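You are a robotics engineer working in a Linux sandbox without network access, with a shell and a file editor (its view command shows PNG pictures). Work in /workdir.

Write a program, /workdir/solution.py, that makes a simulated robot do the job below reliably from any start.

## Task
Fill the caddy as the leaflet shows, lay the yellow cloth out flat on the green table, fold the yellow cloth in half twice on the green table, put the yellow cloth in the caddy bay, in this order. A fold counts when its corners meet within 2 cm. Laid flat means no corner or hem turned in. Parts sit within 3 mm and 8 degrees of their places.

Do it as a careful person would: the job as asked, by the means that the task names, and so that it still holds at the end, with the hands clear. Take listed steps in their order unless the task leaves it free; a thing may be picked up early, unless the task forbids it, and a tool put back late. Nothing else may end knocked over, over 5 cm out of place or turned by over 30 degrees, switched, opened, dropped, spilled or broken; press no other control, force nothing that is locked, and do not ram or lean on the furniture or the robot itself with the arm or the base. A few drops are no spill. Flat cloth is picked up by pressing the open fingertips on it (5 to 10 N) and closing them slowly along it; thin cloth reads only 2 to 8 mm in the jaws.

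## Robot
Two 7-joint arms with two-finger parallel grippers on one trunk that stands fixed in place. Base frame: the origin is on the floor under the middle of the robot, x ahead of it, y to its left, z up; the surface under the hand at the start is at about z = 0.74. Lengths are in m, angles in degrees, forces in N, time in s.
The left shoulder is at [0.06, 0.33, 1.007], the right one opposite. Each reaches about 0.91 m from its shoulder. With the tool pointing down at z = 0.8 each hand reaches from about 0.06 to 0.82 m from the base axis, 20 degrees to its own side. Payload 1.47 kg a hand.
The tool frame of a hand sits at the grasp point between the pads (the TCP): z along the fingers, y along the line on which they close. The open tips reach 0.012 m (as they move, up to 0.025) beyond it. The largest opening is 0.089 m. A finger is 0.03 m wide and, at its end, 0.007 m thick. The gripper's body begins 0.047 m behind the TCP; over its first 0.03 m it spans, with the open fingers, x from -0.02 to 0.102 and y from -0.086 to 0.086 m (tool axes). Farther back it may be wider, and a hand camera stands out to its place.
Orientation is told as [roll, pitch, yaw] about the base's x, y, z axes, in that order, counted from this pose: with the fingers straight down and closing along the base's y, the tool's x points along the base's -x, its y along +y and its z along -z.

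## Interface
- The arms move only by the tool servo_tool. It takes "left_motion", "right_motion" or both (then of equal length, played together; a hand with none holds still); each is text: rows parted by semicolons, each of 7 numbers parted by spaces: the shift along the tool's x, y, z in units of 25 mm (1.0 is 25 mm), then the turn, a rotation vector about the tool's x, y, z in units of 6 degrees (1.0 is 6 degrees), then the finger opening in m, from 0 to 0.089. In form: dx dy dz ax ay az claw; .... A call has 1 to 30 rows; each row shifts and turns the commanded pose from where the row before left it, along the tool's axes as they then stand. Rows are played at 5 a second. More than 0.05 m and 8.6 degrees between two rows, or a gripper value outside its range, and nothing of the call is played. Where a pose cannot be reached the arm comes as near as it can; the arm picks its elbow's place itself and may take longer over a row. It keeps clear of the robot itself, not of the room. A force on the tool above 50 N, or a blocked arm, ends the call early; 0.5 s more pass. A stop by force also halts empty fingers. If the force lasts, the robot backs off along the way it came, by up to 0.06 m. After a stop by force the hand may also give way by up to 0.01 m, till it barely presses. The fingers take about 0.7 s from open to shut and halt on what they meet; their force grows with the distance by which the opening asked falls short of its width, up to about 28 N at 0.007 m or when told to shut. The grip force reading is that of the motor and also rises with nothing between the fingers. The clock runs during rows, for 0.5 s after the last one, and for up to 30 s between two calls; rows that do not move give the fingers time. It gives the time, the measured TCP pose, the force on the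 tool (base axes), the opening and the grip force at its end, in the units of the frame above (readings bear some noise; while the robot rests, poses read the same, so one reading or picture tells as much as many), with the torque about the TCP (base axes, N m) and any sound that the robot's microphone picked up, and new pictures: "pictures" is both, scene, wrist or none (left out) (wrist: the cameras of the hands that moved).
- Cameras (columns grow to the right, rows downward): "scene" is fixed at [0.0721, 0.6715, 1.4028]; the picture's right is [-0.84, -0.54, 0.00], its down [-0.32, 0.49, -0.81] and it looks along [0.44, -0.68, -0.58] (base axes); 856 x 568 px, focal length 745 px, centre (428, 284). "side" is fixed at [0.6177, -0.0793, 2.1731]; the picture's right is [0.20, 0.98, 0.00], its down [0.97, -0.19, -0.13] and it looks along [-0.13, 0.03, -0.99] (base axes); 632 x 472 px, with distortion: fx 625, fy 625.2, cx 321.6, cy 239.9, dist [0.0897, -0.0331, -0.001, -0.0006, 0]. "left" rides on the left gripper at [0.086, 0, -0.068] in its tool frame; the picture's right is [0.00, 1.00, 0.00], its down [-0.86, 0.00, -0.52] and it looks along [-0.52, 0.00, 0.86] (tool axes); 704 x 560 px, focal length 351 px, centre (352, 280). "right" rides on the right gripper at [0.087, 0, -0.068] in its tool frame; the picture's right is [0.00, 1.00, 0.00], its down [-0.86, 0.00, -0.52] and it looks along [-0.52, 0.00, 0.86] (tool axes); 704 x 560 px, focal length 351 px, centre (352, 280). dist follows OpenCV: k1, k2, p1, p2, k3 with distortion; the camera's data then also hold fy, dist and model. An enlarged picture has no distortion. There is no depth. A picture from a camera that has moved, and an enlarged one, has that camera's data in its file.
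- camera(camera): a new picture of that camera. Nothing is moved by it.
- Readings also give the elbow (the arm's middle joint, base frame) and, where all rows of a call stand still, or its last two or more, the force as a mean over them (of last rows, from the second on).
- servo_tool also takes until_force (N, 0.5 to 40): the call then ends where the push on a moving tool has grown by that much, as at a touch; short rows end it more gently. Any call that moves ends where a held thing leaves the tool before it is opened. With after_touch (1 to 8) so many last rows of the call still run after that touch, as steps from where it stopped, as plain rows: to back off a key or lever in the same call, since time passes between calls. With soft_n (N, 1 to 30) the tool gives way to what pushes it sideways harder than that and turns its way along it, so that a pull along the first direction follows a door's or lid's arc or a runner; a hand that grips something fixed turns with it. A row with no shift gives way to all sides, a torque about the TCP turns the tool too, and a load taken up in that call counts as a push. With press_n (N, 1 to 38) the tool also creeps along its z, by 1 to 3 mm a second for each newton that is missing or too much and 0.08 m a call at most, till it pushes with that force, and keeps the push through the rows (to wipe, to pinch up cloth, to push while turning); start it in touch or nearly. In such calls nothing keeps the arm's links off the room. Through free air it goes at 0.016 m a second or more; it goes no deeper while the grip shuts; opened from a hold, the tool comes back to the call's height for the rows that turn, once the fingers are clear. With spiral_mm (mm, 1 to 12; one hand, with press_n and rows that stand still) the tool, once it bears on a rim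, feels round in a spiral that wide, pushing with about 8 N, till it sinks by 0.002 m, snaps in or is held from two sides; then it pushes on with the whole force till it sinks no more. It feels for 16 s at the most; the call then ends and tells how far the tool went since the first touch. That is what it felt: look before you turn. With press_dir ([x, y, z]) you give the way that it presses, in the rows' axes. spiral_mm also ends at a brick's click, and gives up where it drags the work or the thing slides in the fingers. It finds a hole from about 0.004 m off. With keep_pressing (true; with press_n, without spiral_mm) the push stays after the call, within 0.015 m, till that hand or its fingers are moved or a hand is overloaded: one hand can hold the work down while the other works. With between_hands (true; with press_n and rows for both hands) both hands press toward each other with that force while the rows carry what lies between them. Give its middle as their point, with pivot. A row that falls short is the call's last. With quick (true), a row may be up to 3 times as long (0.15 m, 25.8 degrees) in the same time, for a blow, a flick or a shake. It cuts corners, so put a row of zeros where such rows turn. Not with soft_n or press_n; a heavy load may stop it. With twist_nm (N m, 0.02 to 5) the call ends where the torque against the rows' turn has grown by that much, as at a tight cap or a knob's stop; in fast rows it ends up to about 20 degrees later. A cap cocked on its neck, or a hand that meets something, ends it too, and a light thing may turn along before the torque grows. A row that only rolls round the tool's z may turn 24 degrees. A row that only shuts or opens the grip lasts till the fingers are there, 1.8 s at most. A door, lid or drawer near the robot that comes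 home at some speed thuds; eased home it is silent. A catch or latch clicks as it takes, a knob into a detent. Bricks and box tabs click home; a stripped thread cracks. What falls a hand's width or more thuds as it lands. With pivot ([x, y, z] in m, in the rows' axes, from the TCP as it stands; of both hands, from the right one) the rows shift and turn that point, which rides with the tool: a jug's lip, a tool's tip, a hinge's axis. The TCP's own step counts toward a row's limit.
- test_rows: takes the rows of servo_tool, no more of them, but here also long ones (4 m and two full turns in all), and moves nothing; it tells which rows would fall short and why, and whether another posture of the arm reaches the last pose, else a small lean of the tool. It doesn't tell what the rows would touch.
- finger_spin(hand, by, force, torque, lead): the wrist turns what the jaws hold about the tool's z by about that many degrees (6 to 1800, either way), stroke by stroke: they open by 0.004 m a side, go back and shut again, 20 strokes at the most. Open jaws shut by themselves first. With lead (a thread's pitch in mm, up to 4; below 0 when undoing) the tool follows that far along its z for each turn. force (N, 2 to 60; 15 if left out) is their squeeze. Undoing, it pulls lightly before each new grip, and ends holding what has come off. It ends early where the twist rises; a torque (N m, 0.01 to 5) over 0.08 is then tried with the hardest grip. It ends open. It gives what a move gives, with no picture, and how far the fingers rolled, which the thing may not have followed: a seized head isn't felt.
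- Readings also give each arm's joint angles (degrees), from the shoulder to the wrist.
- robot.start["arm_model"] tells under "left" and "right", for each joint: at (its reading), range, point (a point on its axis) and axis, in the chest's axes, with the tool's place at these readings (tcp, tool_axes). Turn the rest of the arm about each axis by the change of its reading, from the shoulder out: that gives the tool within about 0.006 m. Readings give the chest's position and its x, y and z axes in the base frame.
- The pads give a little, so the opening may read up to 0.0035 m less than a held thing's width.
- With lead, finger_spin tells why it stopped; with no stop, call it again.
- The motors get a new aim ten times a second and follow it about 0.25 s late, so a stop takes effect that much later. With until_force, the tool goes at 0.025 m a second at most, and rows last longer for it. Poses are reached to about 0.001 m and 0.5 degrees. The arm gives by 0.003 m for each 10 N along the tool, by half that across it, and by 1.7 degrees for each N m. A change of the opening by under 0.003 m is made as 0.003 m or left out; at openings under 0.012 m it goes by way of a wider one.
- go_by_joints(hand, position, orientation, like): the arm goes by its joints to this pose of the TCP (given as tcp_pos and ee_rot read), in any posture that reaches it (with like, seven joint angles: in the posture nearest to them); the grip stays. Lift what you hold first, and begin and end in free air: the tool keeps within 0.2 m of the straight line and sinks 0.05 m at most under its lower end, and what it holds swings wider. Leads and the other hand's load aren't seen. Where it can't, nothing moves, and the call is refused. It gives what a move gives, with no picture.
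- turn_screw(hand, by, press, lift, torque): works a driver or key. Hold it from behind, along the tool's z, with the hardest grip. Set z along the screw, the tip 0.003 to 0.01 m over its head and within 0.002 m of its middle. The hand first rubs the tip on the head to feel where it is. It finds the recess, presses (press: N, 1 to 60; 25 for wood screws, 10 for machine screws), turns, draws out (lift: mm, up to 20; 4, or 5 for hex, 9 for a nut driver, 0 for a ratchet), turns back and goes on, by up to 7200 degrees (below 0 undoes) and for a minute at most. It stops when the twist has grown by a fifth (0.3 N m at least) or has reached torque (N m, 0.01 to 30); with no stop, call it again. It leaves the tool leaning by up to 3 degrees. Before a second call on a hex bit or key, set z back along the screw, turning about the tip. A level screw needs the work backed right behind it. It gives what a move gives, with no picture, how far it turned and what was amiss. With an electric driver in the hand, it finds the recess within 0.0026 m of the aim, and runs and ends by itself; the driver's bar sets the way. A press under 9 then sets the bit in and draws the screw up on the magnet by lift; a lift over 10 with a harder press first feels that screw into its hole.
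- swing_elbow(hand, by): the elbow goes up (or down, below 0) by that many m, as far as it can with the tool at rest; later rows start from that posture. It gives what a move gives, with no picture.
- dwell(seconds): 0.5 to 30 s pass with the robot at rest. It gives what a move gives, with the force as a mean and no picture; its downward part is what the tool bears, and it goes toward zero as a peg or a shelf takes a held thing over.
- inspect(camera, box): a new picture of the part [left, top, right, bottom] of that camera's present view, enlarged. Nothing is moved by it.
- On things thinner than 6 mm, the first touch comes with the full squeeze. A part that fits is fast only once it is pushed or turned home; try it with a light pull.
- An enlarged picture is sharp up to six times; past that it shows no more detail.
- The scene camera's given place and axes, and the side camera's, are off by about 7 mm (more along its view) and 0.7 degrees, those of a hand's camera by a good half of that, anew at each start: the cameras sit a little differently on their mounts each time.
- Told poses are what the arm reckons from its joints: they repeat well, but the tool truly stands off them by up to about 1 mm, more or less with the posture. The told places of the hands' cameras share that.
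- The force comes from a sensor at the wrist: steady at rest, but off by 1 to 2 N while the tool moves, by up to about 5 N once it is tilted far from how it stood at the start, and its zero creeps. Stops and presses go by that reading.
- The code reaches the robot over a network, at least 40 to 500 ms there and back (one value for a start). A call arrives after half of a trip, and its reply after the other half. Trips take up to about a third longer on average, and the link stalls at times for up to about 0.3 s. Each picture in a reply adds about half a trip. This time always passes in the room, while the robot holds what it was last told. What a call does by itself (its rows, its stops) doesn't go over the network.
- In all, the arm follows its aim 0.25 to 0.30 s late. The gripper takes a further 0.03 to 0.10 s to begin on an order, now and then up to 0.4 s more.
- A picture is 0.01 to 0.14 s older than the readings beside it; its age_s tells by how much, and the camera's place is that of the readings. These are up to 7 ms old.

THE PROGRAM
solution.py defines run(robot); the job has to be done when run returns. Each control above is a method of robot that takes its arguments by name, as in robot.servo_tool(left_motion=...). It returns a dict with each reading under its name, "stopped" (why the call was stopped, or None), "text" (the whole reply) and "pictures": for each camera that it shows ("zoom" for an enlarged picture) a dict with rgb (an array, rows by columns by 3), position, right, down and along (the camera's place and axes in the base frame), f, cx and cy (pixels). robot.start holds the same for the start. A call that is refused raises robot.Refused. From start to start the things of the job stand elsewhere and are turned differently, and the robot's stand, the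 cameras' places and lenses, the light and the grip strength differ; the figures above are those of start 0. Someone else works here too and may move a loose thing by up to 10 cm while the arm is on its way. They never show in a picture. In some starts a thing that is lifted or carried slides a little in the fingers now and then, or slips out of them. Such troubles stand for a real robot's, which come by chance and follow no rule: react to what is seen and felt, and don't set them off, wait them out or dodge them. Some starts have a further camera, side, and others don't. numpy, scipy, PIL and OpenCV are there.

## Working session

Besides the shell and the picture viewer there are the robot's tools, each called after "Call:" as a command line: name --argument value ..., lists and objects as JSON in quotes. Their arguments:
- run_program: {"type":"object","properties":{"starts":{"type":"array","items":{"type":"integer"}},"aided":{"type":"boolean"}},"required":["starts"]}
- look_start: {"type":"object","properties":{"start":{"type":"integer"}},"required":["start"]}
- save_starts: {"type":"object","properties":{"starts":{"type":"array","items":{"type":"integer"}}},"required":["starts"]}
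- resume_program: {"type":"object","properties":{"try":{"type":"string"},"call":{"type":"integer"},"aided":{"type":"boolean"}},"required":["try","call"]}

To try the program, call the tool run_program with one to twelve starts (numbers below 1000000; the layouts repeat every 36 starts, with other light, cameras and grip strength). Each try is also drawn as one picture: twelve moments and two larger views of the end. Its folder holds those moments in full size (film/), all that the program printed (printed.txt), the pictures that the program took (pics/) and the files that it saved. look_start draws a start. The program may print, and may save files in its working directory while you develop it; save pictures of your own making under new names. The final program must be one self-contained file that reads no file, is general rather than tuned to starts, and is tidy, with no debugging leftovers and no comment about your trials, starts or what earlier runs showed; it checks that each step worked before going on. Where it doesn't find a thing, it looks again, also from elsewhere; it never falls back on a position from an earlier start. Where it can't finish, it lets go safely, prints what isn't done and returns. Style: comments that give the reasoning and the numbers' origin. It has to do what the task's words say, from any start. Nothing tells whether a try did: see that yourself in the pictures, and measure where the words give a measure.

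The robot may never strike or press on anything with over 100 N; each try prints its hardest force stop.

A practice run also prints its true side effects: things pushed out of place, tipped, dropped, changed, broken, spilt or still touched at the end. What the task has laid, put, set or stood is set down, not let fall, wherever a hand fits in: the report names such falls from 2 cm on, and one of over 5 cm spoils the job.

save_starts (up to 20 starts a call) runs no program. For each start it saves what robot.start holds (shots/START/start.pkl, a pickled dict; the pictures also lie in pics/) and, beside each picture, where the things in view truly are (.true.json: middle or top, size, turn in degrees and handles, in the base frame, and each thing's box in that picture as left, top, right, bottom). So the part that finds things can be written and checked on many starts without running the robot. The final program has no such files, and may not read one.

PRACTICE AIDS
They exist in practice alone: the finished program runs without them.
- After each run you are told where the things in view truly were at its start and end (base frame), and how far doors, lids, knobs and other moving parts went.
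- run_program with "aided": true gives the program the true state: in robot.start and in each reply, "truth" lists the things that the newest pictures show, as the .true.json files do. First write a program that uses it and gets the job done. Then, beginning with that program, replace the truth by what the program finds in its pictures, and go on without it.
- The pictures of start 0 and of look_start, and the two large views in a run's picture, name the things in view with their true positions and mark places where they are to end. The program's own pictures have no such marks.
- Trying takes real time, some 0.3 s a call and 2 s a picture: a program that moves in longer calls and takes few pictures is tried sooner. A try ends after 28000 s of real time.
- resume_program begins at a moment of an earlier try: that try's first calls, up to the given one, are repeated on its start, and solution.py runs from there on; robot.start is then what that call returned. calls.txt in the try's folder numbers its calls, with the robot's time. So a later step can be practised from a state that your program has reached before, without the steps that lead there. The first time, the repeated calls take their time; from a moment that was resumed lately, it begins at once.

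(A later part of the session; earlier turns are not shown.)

```bash
cd /workdir; cat src/70_cloth.py src/80_handle.py
```

```text
# ---------------------------------------------------------------- seeing the cloth

SIDE = 0.295        # the flat cloth is a square of this side


def cross(a, b):
    return a[..., 0] * b[..., 1] - a[..., 1] * b[..., 0]


def left_of(direction):
    return np.array([-direction[1], direction[0]])


def line_through(points):
    """The middle of the points, their direction from first to last, and how far they stray."""
    middle = points.mean(0)
    direction = np.linalg.svd(points - middle, full_matrices=False)[2][0]
    direction = direction * np.sign(direction @ (points[-1] - points[0]))
    return middle, direction, np.abs(cross(direction, points - middle)).max()


def meeting(a, b):
    return a[0] + a[1] * cross(b[0] - a[0], b[1]) / (cross(a[1], b[1]) or 1e-9)


class Vertex:
    """A bend of the outline. A true corner that lies flat is sharp and square and has straight
    legs; 'clean' tells from 0 to 1 how much this one looks so."""

    def __init__(self, outline, index):
        self.index, self.xy = index, outline.points[index]
        before, after = (line_through(outline.stretch(index + a, index + b)) for a, b in ((-45, -7), (7, 45)))
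        self.angle = 180 - wrap(heading(after[1]) - heading(before[1]))
        self.inward = unit(left_of(before[1]) + left_of(after[1]))
        self.legs = [(-before[1], left_of(before[1])), (after[1], left_of(after[1]))]   # along each, and inward from it
        tip = meeting(before, after)
        blunt = np.linalg.norm(outline.points - tip, axis=1).min()
        self.clean = np.exp(-((self.angle - 90) / 16) ** 2 - (blunt / 0.007) ** 2 - (max(before[2], after[2]) / 0.003) ** 2)
        if self.clean > 0.4:
            self.xy = tip


class Outline:
    """The cloth as seen from above: points 1 mm apart that run round it anticlockwise."""

    def __init__(self, view, bench, z=TABLE + 0.002):
        corner = np.array([bench.front - 0.1, bench.caddy.xy[1] - 0.3])
        plan = view.from_above(cv2.GaussianBlur(view.masks["cloth"].astype(np.float32), (0, 0), 0.8), corner, (0.8, 1.1), z)
        mask = cv2.morphologyEx((plan > 0.5).astype(np.uint8), cv2.MORPH_OPEN, np.ones((3, 3)))
        contour = max(cv2.findContours(mask, cv2.RETR_EXTERNAL, cv2.CHAIN_APPROX_NONE)[0], key=cv2.contourArea, default=None)
        self.area = 0 if contour is None else cv2.contourArea(contour) * 1e-6
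        # Even in a tight crumple it covers 0.015 square metres.
        if self.area < 0.003:
            raise Trouble("the cloth was not seen")
        points = gaussian_filter1d(corner + 0.001 * contour[:, 0, ::-1], 1.0, axis=0, mode="wrap")
        points = points[::int(np.sign(cross(points, np.roll(points, -1, 0)).sum()))]
        way = np.concatenate([[0], np.cumsum(np.linalg.norm(np.diff(points, axis=0), axis=1))])
        self.points = np.column_stack([np.interp(np.arange(0, way[-1], 0.001), way, p) for p in points.T])
        self.middle = (self.points.min(0) + self.points.max(0)) / 2
        # The open fingers hide the picture's lower corners, and the gripper's body its foot.
        column, row = view.pixel(lifted(self.points, z)).T
        aside = np.abs(column - 352)
        self.whole = bool(np.all((aside < 348) & (row > 4) & (row < np.where(aside > 115, 335, 480))))
        ring = np.float32(self.points)[:, None]
        bends = sorted(np.linalg.norm(self.points - p, axis=1).argmin() for p in cv2.approxPolyDP(ring, 0.005, True)[:, 0])
        self.vertices = [v for v in (Vertex(self, i) for i in bends) if v.angle < 155]
        self.view, self.z = view, z

    def stretch(self, first, last):
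        """The points from one index on to another."""
        return self.points[(first + np.arange((last - first) % len(self.points) + 1)) % len(self.points)]

    def depth(self, xy):
        """How far inside the outline a place lies."""
        return cv2.pointPolygonTest(np.float32(self.points)[:, None], (float(xy[0]), float(xy[1])), True)

    def quad(self):
        """The corners at which its four sides would meet, and how far the outline strays from those sides."""
        box = cv2.boxPoints(cv2.minAreaRect(np.float32(self.points)))
        ends = sorted(np.linalg.norm(self.points - p, axis=1).argmin() for p in box)
        sides = [self.stretch(a, b) for a, b in zip(ends, np.roll(ends, -1))]
        if min(map(len, sides)) < 40:
            return box, np.inf
        lines = [line_through(side[15:-15]) for side in sides]
        corners = np.array([meeting(lines[i - 1], lines[i]) for i in range(4)])
        blunt = [np.linalg.norm(self.points - corner, axis=1).min() for corner in corners]
        return corners, max(blunt + [line[2] for line in lines])

    def is_flat(self):
        """A corner or hem that is turned in takes at least 15 mm, as the cloth bends no tighter."""
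        corners, stray = self.quad()
        sides = np.linalg.norm(corners - np.roll(corners, 1, 0), axis=1)
        return self.whole and stray < 0.011 and sides.min() > SIDE - 0.015 and self.area > 0.95 * SIDE ** 2

    def agrees_with(self, view, near):
        """Whether another picture shows the rim near this place where it was, within 8 mm."""
        inward = np.roll(self.points, -4, 0) - np.roll(self.points, 4, 0)
        inward = left_of(inward.T).T
        close = np.linalg.norm(self.points - near, axis=1) < 0.1
        seen = [view.pixel(lifted(self.points + side * inward, self.z))[close] for side in (1, -1)]
        free = np.maximum(seen[0][:, 1], seen[1][:, 1]) < 310
        inside, outside = (sample(view.masks["cloth"], pixels[free]) for pixels in seen)
        known = np.isfinite(inside + outside)
        return known.sum() < 15 or np.mean((inside - outside)[known]) > 0.4


def look_at_cloth(bench, near=None, distance=0.48, z=TABLE + 0.002, hand="left"):
    """The cloth's outline, from high enough above it that all of it shows."""
    outline = None
    home = np.array([bench.front + 0.18, bench.caddy.xy[1] + 0.35])
    target = home if near is None else near
    for distance, elsewhere in ((distance, (0, 0)), (0.52, (0.2, 0)), (0.56, (0, 0.25)), (0.56, (0, -0.3)), (0.5, (0, 0))):
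        try:
            outline = Outline(bench.look_at(hand, lifted(target, TABLE), distance, mid_yaw(hand, SHOULDER[hand] + (1, 0, 0)), (352, 185)), bench, z)
            if outline.whole:
                break
            target = outline.middle
        except Trouble:
            target = home + elsewhere
    if outline is None:
        raise Trouble("the cloth was not found")
    return outline


# ---------------------------------------------------------------- holding the cloth

LAYER = 0.0013      # a pressed layer, measured by touch
HANG = 0.33         # fingertips this high above the table let the cloth hang free from two corners


def holding(bench, hand, xy, height, yaw, lean=(0, 0)):
    """The pose with the fingertips so high above this place that is in reach and clear of
    things, leaning out no more than it has to."""
    points = hand_points(0.0)
    for angle, aside in product(range(0, 69, 4), (0, -25, 25)):
        pose = Pose((0, 0), 0, yaw, lean + angle * towards(azimuth(hand, xy) + aside))
        pose = pose.shifted(lifted(xy, 0) - pose.world((0, 0, TIP)))
        pose = pose.shifted((0, 0, TABLE + height - pose.world(points)[:, 2].min()))
        if stretch_of(hand, pose) < ARM - 0.02 and bench.clearance(pose.world(points)) > 0.008:
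            return pose
    raise Trouble("a place for the cloth is out of reach")


def arms_apart(bench, poses):
    """The gap between the two arms at these poses, each covered with a row of balls."""
    balls = []
    for hand, pose in poses.items():
        joints = bench.posture(hand, pose)
        if joints is None:
            return -np.inf
        elbow, wrist = bench.rig.arms[hand].forward(joints)[2][3:5]
        tool = pose.world([(0, 0, 0), (0, 0, -0.07), (0, 0, -0.15), (0, 0, -0.23), (0.09, 0, -0.07)])
        balls.append(np.vstack([tool, np.linspace(wrist, elbow, 4)]))
    radii = np.array([0.035, 0.062, 0.062, 0.065, 0.035, 0.06, 0.075, 0.09, 0.1])
    return (np.linalg.norm(balls[0][:, None] - balls[1], axis=2) - radii[:, None] - radii).min()


def as_ways(stations):
    return {hand: [poses[hand] for poses in stations] for hand in stations[0]}


class Pinch:
    """Where the fingers gather the cloth, the direction in which they close (into the cloth, if
    it is at the rim), and the opening from which they start. With both fingers on the cloth,
    friction draws up the top layer alone. At a hem the inner finger pins all layers and stands
    still, while the outer one, lower by a step, pushes them up against it."""

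    def __init__(self, xy, across, opening, step=0.0):
        self.xy, self.across, self.opening, self.step = np.array(xy, float), unit(across), opening, step
        self.held = self.xy + (step > 0) * (opening / 2 - 0.006) * self.across

    @classmethod
    def at_hem(cls, xy, inward, opening=0.036, step=0.0015):
        """With the outer finger 5 mm off the hem."""
        return cls(xy + (opening / 2 - 0.005) * unit(inward), inward, opening, step)

    @classmethod
    def choices(cls, vertex, along):
        """The pinches at a vertex, those that close most squarely to this direction first. Where
        the cloth is rolled or lies in an unknown number of layers, both fingers go on it."""
        if vertex.clean > 0.4:
            pinches = [cls.at_hem(vertex.xy + 0.02 * leg, inward) for leg, inward in vertex.legs]
            return sorted(pinches, key=lambda pinch: abs(pinch.across @ along))
        turns = [0] + sorted((40, -40), key=lambda turn: abs(turned(vertex.inward, turn) @ along))
        return [cls(vertex.xy + 0.028 * vertex.inward, turned(vertex.inward, turn), 0.04) for turn in turns]

    def tilt(self, opening):
        """The lean that makes the step; the outer fingertip, 7 mm thick, bears with its outer edge."""
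        return min(np.degrees(self.step / (opening + 0.007)), 16) * self.across

    def poses(self, bench, hand):
        """The poses for it, each with its slant. A hand may slant about the line of the jaws
        alone, since both fingertips have to bear; they then do so with a corner."""
        if self.xy[0] + (self.across[0] if self.step < 0 else -abs(self.across[0])) * self.opening / 2 < bench.front + 0.004:
            return []
        floor = BAY_FLOOR if bench.caddy.in_bay(self.xy) > 0 else TABLE
        points, found = hand_points(self.opening), []
        for yaw, slant in product(yaw_choices(hand, self.xy, heading(self.across) - 90), (0, 9, -9, 18, -18, 27, -27, 36, -36)):
            pose = Pose((0, 0), 0, yaw, slant * towards(yaw) + self.tilt(self.opening))
            pose = pose.shifted(lifted(self.xy, 0) - pose.world((np.clip(slant / 2500, -0.01, 0.01), 0, TIP)))
            pose = pose.shifted((0, 0, floor - pose.world(points)[:, 2].min()))
            if stretch_of(hand, pose.shifted((0, 0, 0.07))) < ARM - 0.012 and bench.clearance(pose.world(points)) > 0.006:
                found.append((abs(slant), pose))
        return found

    def pose(self, bench, hand, yaw):
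        """The most upright pose for it near this yaw."""
        for _, pose in sorted(self.poses(bench, hand), key=lambda option: option[0] + 0.1 * abs(option[1].yaw - yaw)):
            if bench.posture(hand, pose) is not None:
                return pose
        raise Trouble("the cloth is out of reach")

    def narrowed(self, pose, opening):
        """The pose with the inner fingertip in the same place, at another opening."""
        side = np.sign(pose.axes[:2, 1] @ self.across)
        pin = pose.world((0, side * self.opening / 2, tip_reach(self.opening)))
        pose = Pose((0, 0), 0, pose.yaw, pose.lean + self.tilt(opening) - self.tilt(self.opening))
        return pose.shifted(pin - pose.world((0, side * opening / 2, tip_reach(opening))))

    def rows(self, pose, openings):
        """Rows that move the outer finger alone. The arm follows a row later than the fingers
        do, so its part comes a row earlier."""
        poses = [self.narrowed(pose, opening) for opening in [*openings, openings[-1]]]
        return [a.row_to(b, opening) for a, b, opening in zip(poses, poses[1:], openings)]


def has_cloth(rig, hand):
    """Empty jaws read 0; a single layer reads 1.5 mm."""
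    return rig.asked[hand] == 0 and rig.width(hand) > 0.0007


def check_grip(rig, hands):
    if not all(has_cloth(rig, hand) for hand in hands):
        raise Trouble("the cloth is not in the fingers")


def hover(bench, pinches, poses):
    for hand in sorted(poses):
        bench.travel(hand, poses[hand].shifted((0, 0, 0.06)), pinches[hand].opening)


def pressing(pose):
    return {"press_n": 7, "press_dir": [float(v) for v in pose.axes.T @ (0, 0, -1)]}


def press_down(rig, hand, pose, opening):
    """Sets the fingertips down with 7 N. The push stays when its call ends."""
    rig.go({hand: pose.shifted((0, 0, 0.001))}, grip=opening, speed=0.025, until_force=5)
    rig.fingers([hand], [opening] * 3, **pressing(pose))


def gather(rig, pinches, poses):
    """Presses the open fingertips on the cloth with 7 N, shuts them and lifts them a little. The
    push stays when its call ends, so two hands can pin the cloth before either draws at it."""
    rig.check(rig.go({hand: pose.shifted((0, 0, 0.02)) for hand, pose in poses.items()}, speed=0.1))
    for hand, pose in poses.items():
        press_down(rig, hand, pose, pinches[hand].opening)
        log('   PRESS',hand,pinches[hand].step,pinches[hand].opening,1000*(rig.pose(hand).p[2]-pose.p[2]),float(rig.force(hand)[2]),'at',1000*cross(np.array(rig.now[hand+'_torque'])[:2],pinches[hand].across)/-max(rig.force(hand)[2],1)) #D
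    for hand, pose in poses.items():
        if pinches[hand].step:
            rig.play({hand: pinches[hand].rows(pose, np.arange(pinches[hand].opening, 0.0119, -0.004))}, **pressing(pose))
    rig.fingers(list(poses), [0.0])
    log('   SHUT',[(h,rig.width(h),rig.now[h+'_grasp_force'],float(rig.force(h)[2])) for h in poses]) #D
    if ZOOM: [zoom(rig,'shut',h) for h in poses] #D
    # Friction on the table may stall the fingers; they close fully once the push is off.
    rig.go({hand: [rig.pose(hand).shifted((0, 0, up)) for up in (0.004, 0.004, 0.022)] for hand in poses}, speed=0.05)
    rig.aim.update({hand: None for hand in poses})


def take_hold(bench, pinches, poses, deeper=0.012):
    """Pinches the cloth from above; a hand that comes up empty tries again, farther in."""
    rig, empty = bench.rig, poses
    gather(rig, pinches, poses)
    log('   GRIP',[(h,rig.width(h),rig.now[h+'_grasp_force'],pinches[h].opening,pinches[h].step,round(np.linalg.norm(poses[h].lean))) for h in poses]) #D
    for _ in range(2):
        empty = {hand: pose.shifted(lifted(deeper * pinches[hand].across, 0)) for hand, pose in empty.items() if not has_cloth(rig, hand)}
        if empty and min(bench.clearance(pose.world(hand_points(0.045))) for pose in empty.values()) > 0.002:
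< truncated lines 280-364 >
...-1, -1), (1, -1), (1, 1), (-1, 1)]), x[2])

    def misfit(x):
        outside = np.abs(turned(outline.points[::4] - x[:2], -x[2])).max(1) - SIDE / 2
        return np.log1p((outside / 0.003) ** 2).clip(0, 2.5).mean() + 100 * np.maximum(outside - 0.003, 0).mean() - 5 * x[0]

    box = np.float64(cv2.boxPoints(cv2.minAreaRect(np.float32(outline.points))))
    starts = [(*(b + SIDE / 2 * (unit(a - b) + unit(c - b))), heading(a - b)) for a, b, c in zip(box, np.roll(box, 1, 0), np.roll(box, 2, 0))]
    fits = [minimize(misfit, x, method="Nelder-Mead", options={"initial_simplex": x + np.diag([0.004, 0.004, 2, 0])[:, :3], "xatol": 0.01, "fatol": 1e-3})
            for x in np.array(starts)]
    return corners(min(fits, key=lambda fit: fit.fun).x)


def flaws_of(outline):
    """The places at which cloth is missing from that square, the deepest first: how deep, the
    point of the outline there, and the direction outward."""
    corners, flaws = square_round(outline), []
    for a, b in zip(corners, np.roll(corners, 1, 0)):
        for place in (a + t * (b - a) for t in (0, 0.2, 0.5, 0.8)):
            rim = outline.points[np.linalg.norm(outline.points - place, axis=1).argmin()]
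            if outline.depth(place) < 0:
                # A small gap tells little of its direction; that is then outward from the middle.
                flaws.append((np.linalg.norm(place - rim), rim, unit(place - rim + 0.05 * (place - corners.mean(0)))))
    return sorted(flaws, key=lambda flaw: -flaw[0])


def smooth_out(bench, depth, rim, outward):
    """One finger pins the cloth behind a flap that lies on top of it. The other one glides
    outward just above the cloth, rolls the flap open and irons its crease."""
    rig, opening = bench.rig, min(2 * depth + 0.05, 0.084)
    stroke = Pinch(rim + (opening / 2 - depth - 0.035) * outward, -outward, opening, -0.0006)
    pose = stroke.pose(bench, "left", 180)
    first = stroke.narrowed(pose, 0.014)
    bench.travel("left", first.shifted((0, 0, 0.04)), 0.014)
    rig.check(rig.go({"left": first.shifted((0, 0, 0.014))}))
    press_down(rig, "left", first, 0.014)
    if ZOOM: zoom(bench,'pin') #D
    rig.play({"left": stroke.rows(pose, np.linspace(0.014, opening, int(opening / 0.005)))}, **pressing(first))
    if ZOOM: zoom(bench,'spread') #D
    rig.go({"left": rig.pose("left").shifted((0, 0, 0.05))}, grip=opening)


def smoothed(bench, outline):
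    """Strokes out the flaws of a cloth that is at least three quarters open, for as long as that
    helps; it can't help what is tucked under. Gives the new outline."""
    def missing(flaws):
        return sum(depth for depth, _, _ in flaws)

    flaws = flaws_of(outline) if outline.area > 0.75 * SIDE ** 2 else []
    for _ in range(4):
        done = []
        for depth, rim, outward in flaws:
            if depth > 0.007 and len(done) < 3 and all(np.linalg.norm(rim - other) > 0.07 for other in done):
                try:
                    smooth_out(bench, depth, rim, outward)
                    done.append(rim)
                except Trouble as trouble:
                    log('TROUBLE smooth',str(trouble)) #D
                    continue
        if not done:
            break
        show(outline,'smooth',[Pinch(r,(1,0),0.004) for r in done]) #D
        before, outline = missing(flaws), look_at_cloth(bench)
        flaws = flaws_of(outline)
        state(outline,'s') #D
        if outline.is_flat() or missing(flaws) > 0.85 * before:
            break
    return outline


def rate_corners(outline, held):
    """Rates from 0 to 1 how surely each vertex is a true corner: by its look, by the rating that
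    it had when it was last held, and by having hung lowest, which only a corner can do."""
    for vertex in outline.vertices:
        vertex.corner = vertex.clean
    for xy, corner in held:
        vertex = min(outline.vertices, key=lambda v: np.linalg.norm(v.xy - xy) + 3e-4 * v.angle)
        if np.linalg.norm(vertex.xy - xy) < 0.07:
            vertex.corner = max(vertex.corner, 0.7 * corner)
    if held:
        vertex = max(outline.vertices, key=lambda v: min(np.linalg.norm(v.xy - xy) for xy, _ in held))
        vertex.corner = 0.5 + 0.5 * vertex.corner


def drag_out(bench, outline, tried):
    """Lifts the cloth by its most promising tip and lays it out from there."""
    def promise(vertex):
        again = sum(np.linalg.norm(vertex.xy - xy) < 0.03 for xy in tried)
        return np.linalg.norm(vertex.xy - outline.points.mean(0)) + 0.06 * vertex.corner - 3e-4 * vertex.angle - 0.02 * again

    for vertex in sorted(outline.vertices, key=promise, reverse=True):
        for pinch in Pinch.choices(vertex, left_of(vertex.inward)):
            if vertex.xy[1] < bench.caddy.xy[1] + 0.14:
                park(bench, "right")
            try:
                poses = {"left": pinch.pose(bench, "left", 180)}
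            except Trouble:
                continue
            tried.append(vertex.xy)
            show(outline,'drag',[pinch]) #D
            hover(bench, {"left": pinch}, poses)
            take_hold(bench, {"left": pinch}, poses)
            return [(trail(bench, "left"), vertex.corner)]
    raise Trouble("the cloth is out of reach")


def abreast(bench, right, across, height, yaws, leans=None):
    """Poses for both hands, the left one so far across from the right one. Under 0.22 m apart
    the left hand leans away from the right one's camera."""
    leans = leans or dict.fromkeys(SHOULDER, np.zeros(2))
    away = unit(across) * np.clip(450 * (0.22 - np.linalg.norm(across)), 0, 30)
    return {"right": holding(bench, "right", right, height, yaws["right"], leans["right"]),
            "left": holding(bench, "left", np.add(right, across), height, yaws["left"], leans["left"] - away)}


def lane(bench, corner):
    """Where the right hand lays the cloth: its y, and the x at which it ends. Unless that hand
    holds a corner, up to 0.08 m of cloth spread beyond it, towards the caddy."""
    def cost(option):
        aside, ahead = option
        try:
            lean = holding(bench, "right", (bench.front + ahead + 0.04, bench.caddy.xy[1] + aside), 0.003, -90).lean
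        except Trouble:
            return np.inf
        # The leaflet must leave room for both hands' last stroke.
        stroke = [Pose((bench.front + ahead + 0.04, bench.caddy.xy[1] + aside + y), TABLE + TIP, -90) for y in np.arange(0.03, 0.39, 0.07)]
        cramped = min(bench.clearance(pose.world(hand_points(0.04))) for pose in stroke) < 0.006
        return 0.003 * max(np.linalg.norm(lean) - 28, 0) + cramped - ahead - 0.6 * aside

    aside, ahead = min(product((0.185, 0.205) if corner > 0.6 else (0.2, 0.23, 0.26), (0.275, 0.29, 0.305, 0.315)), key=cost)
    return bench.caddy.xy[1] + aside, bench.front + ahead


class Lift:
    """Both hands take the cloth up from their pinches and turn it till it hangs across the
    table's front edge."""

    def __init__(self, pinches, poses, ends):
        self.pinches, self.poses, self.ends = pinches, poses, ends
        self.middle, self.across = (pinches["left"].held + pinches["right"].held) / 2, pinches["left"].held - pinches["right"].held
        # What the fingers gather along the line between the hands is missing from the span.
        along = unit(self.across)
        self.across -= along * sum(0.003 + 0.02 * abs(pinch.across @ along) * (pinch.step == 0) for pinch in pinches.values())
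        self.span, self.turn = np.linalg.norm(self.across), wrap(90 - heading(self.across))
        # The right hand's camera has to point away from the tall parts in the caddy.
        self.yaws = {"right": -90, "left": min((90, 270), key=lambda yaw: abs(yaw - poses["left"].yaw - self.turn))}
        self.twist = sum(abs(poses[hand].yaw + self.turn - self.yaws[hand]) for hand in poses)

    def stations(self, bench, y):
        first, last = self.middle, np.array([max(bench.front + 0.05, 0.3), y + self.span / 2])
        stations = []
        for t, height in ((0, 0.08), (0.15, 0.2), (0.4, 0.29), (0.7, HANG), (1, HANG)):
            across = turned(self.across, t * self.turn)
            yaws = {hand: (1 - t) * pose.yaw + t * self.yaws[hand] for hand, pose in self.poses.items()}
            leans = {hand: max(0, 1 - 1.5 * t) * pose.lean for hand, pose in self.poses.items()}
            stations.append(abreast(bench, first + t * (last - first) - across / 2, across, height, yaws, leans))
            if arms_apart(bench, stations[-1]) < 0.01:
                raise Trouble("the arms would meet")
        return stations


def edges_of(outline):
    """The nearly straight pieces of the outline that are long enough to lift the cloth by, with
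    their worth, the best first. A whole hem from corner to corner is worth most."""
    edges = []
    for a, b in product(outline.vertices, repeat=2):
        length = np.linalg.norm(b.xy - a.xy)
        if 0.19 < length < SIDE + 0.025:
            stray = np.abs(cross(unit(b.xy - a.xy), outline.stretch(a.index, b.index) - a.xy)).max()
            if stray < 0.04:
                whole = np.exp(-((length - SIDE) / 0.02) ** 2) * max(a.corner, b.corner)
                worth = sum(v.corner + 0.3 * (v.angle < 110) for v in (a, b)) + 0.4 * whole + min(length, SIDE) / 0.2 - stray / 0.03
                edges.append((worth, a, b))
    return sorted(edges, key=lambda edge: -edge[0])


def plan_lift(bench, right, left):
    """The handiest way to lift the cloth by these two vertices, with its stations and lane, or None."""
    lifts = []
    if left.xy[1] - right.xy[1] > -0.07:
        # In degrees of the wrists' twist: a second choice of pinch costs 200, a degree of slant 6.
        holds = [[(200 * rank + 6 * slant, pinch, pose) for rank, pinch in enumerate(Pinch.choices(vertex, unit(left.xy - right.xy)))
                  for slant, pose in pinch.poses(bench, hand)] for hand, vertex in (("right", right), ("left", left))]
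        for r, l in product(*holds):
            lift = Lift({"right": r[1], "left": l[1]}, {"right": r[2], "left": l[2]}, {"right": right, "left": left})
            lifts.append((r[0] + l[0] + lift.twist, lift))
    for _, lift in sorted(lifts, key=lambda option: option[0])[:150]:
        if arms_apart(bench, lift.poses) > 0.01:
            y, last = lane(bench, lift.ends["right"].corner)
            try:
                return lift, lift.stations(bench, y), y, last
            except Trouble:
                continue
    return None


def lay_out(bench, lift, stations, y, last):
    """Hangs the cloth between both hands and draws it over the table's front edge onto the table,
    which smooths out all that trails behind the hands."""
    rig, span = bench.rig, lift.span
    hover(bench, lift.pinches, lift.poses)
    take_hold(bench, lift.pinches, lift.poses)
    rig.check(rig.go(as_ways(stations), speed=0.2))
    check_grip(rig, SHOULDER)
    right, left = lift.ends["right"], lift.ends["left"]
    if min(right.clean, left.clean) < 0.4 or np.linalg.norm(right.xy - left.xy) < SIDE - 0.015:
        # There may be slack between such holds, up to the cloth's diagonal.
        rig.go({"left": rig.commanded("left").shifted((0, 0.38 - span, 0))}, speed=0.025, until_force=3)
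        span = rig.pose("left").world((0, 0, TIP))[1] - y - 0.008
        log('   STRETCH',lift.span,span) #D
        check_grip(rig, SHOULDER)
    first = max(bench.front - 0.03, 0.25)
    course = ((first, HANG), (first, HANG - 0.06), (first + 0.05, HANG - 0.12), (last - 0.08, 0.045), (last - 0.02, 0.012))
    way = [abreast(bench, (x, y), (0, span), height, lift.yaws) for x, height in course]
    # The hands end with the lean that their last stroke needs.
    way.append({hand: pose.shifted((-0.04, 0, 0)) for hand, pose in abreast(bench, (last + 0.04, y), (0, span), 0.0035, lift.yaws).items()})
    rig.check(rig.go(as_ways(way), speed=0.15))
    log('   LAID',[rig.width(h) for h in SHOULDER],[rig.pose(h).lean for h in SHOULDER],[rig.is_at(h,way[-1][h]) for h in SHOULDER],y-bench.caddy.xy[1],last-bench.front) #D
    release(rig, list(SHOULDER), towards(0))
    return [(np.array([last, y]), right.corner), (np.array([last, y + span]), left.corner)]


def ironed(bench, outline):
    """Corners that were pinched keep a curl, which would tuck them in when the cloth is folded."""
    corners = outline.quad()[0]
    for corner in corners:
        outward = unit(corner - corners.mean(0))
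        try:
            smooth_out(bench, 0.012, corner - 0.012 * outward, outward)
        except Trouble as trouble:
            log('TROUBLE iron',str(trouble)) #D
            continue
    outline = look_at_cloth(bench)
    state(outline,'i') #D
    return outline


def lay_flat(bench, good_enough, folded_at=None):
    """Lifts and lays the cloth, each time by better holds, till it lies as a whole square. If it
    lies folded, its top layer alone is taken first, at the places where its corners meet."""
    held, tried, idle, best = [], [], 0, 0
    for _ in range(ROUNDS):
        try:
            check_caddy(bench)
            outline = look_at_cloth(bench)
            state(outline) #D
            outline = smoothed(bench, outline)
            if outline.is_flat() and good_enough(outline):
                outline = ironed(bench, outline)
                if outline.is_flat() and good_enough(outline):
                    show(outline,'flat') #D
                    return outline
            rate_corners(outline, held)
            for vertex in outline.vertices if folded_at else ():
                vertex.clean, vertex.corner = 0, float(any(np.linalg.norm(vertex.xy - xy) < 0.04 for xy in folded_at))
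            # Some ways of lying double come back after every lift; a drag by one tip gets out of them.
            idle = 0 if outline.area > best + 0.003 else idle + 1
            best, folded_at = max(best, outline.area), None
            edges = edges_of(outline)[:6] if outline.area > 0.026 and (idle < 3 or outline.area > 0.07) else []
            # With the later vertex in the right hand the cloth lands on its other face, which
            # brings up what is tucked under, within reach of the strokes.
            holds = [(worth + 0.4 * (right is b and outline.area > 0.065), right, left) for worth, a, b in edges for right, left in ((a, b), (b, a))]
            plan = next(filter(None, (plan_lift(bench, *hold[1:]) for hold in sorted(holds, key=lambda hold: -hold[0]))), None)
            log('   EDGES',[('%.2f'%w,a.xy.round(2).tolist(),b.xy.round(2).tolist(),'*'*bool(plan and {a,b}==set(plan[0].ends.values()))) for w,a,b in edges]) #D
            if plan:
                show(outline,'lift',plan[0].pinches.values()) #D
                held = lay_out(bench, *plan)
            else:
                held, best = drag_out(bench, outline, tried), 0
        except Trouble as trouble:
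            log('TROUBLE',str(trouble)); print('!',str(trouble)[:24],end=' ') #D
            put_down(bench)
    raise Trouble("it did not come to lie flat")
```

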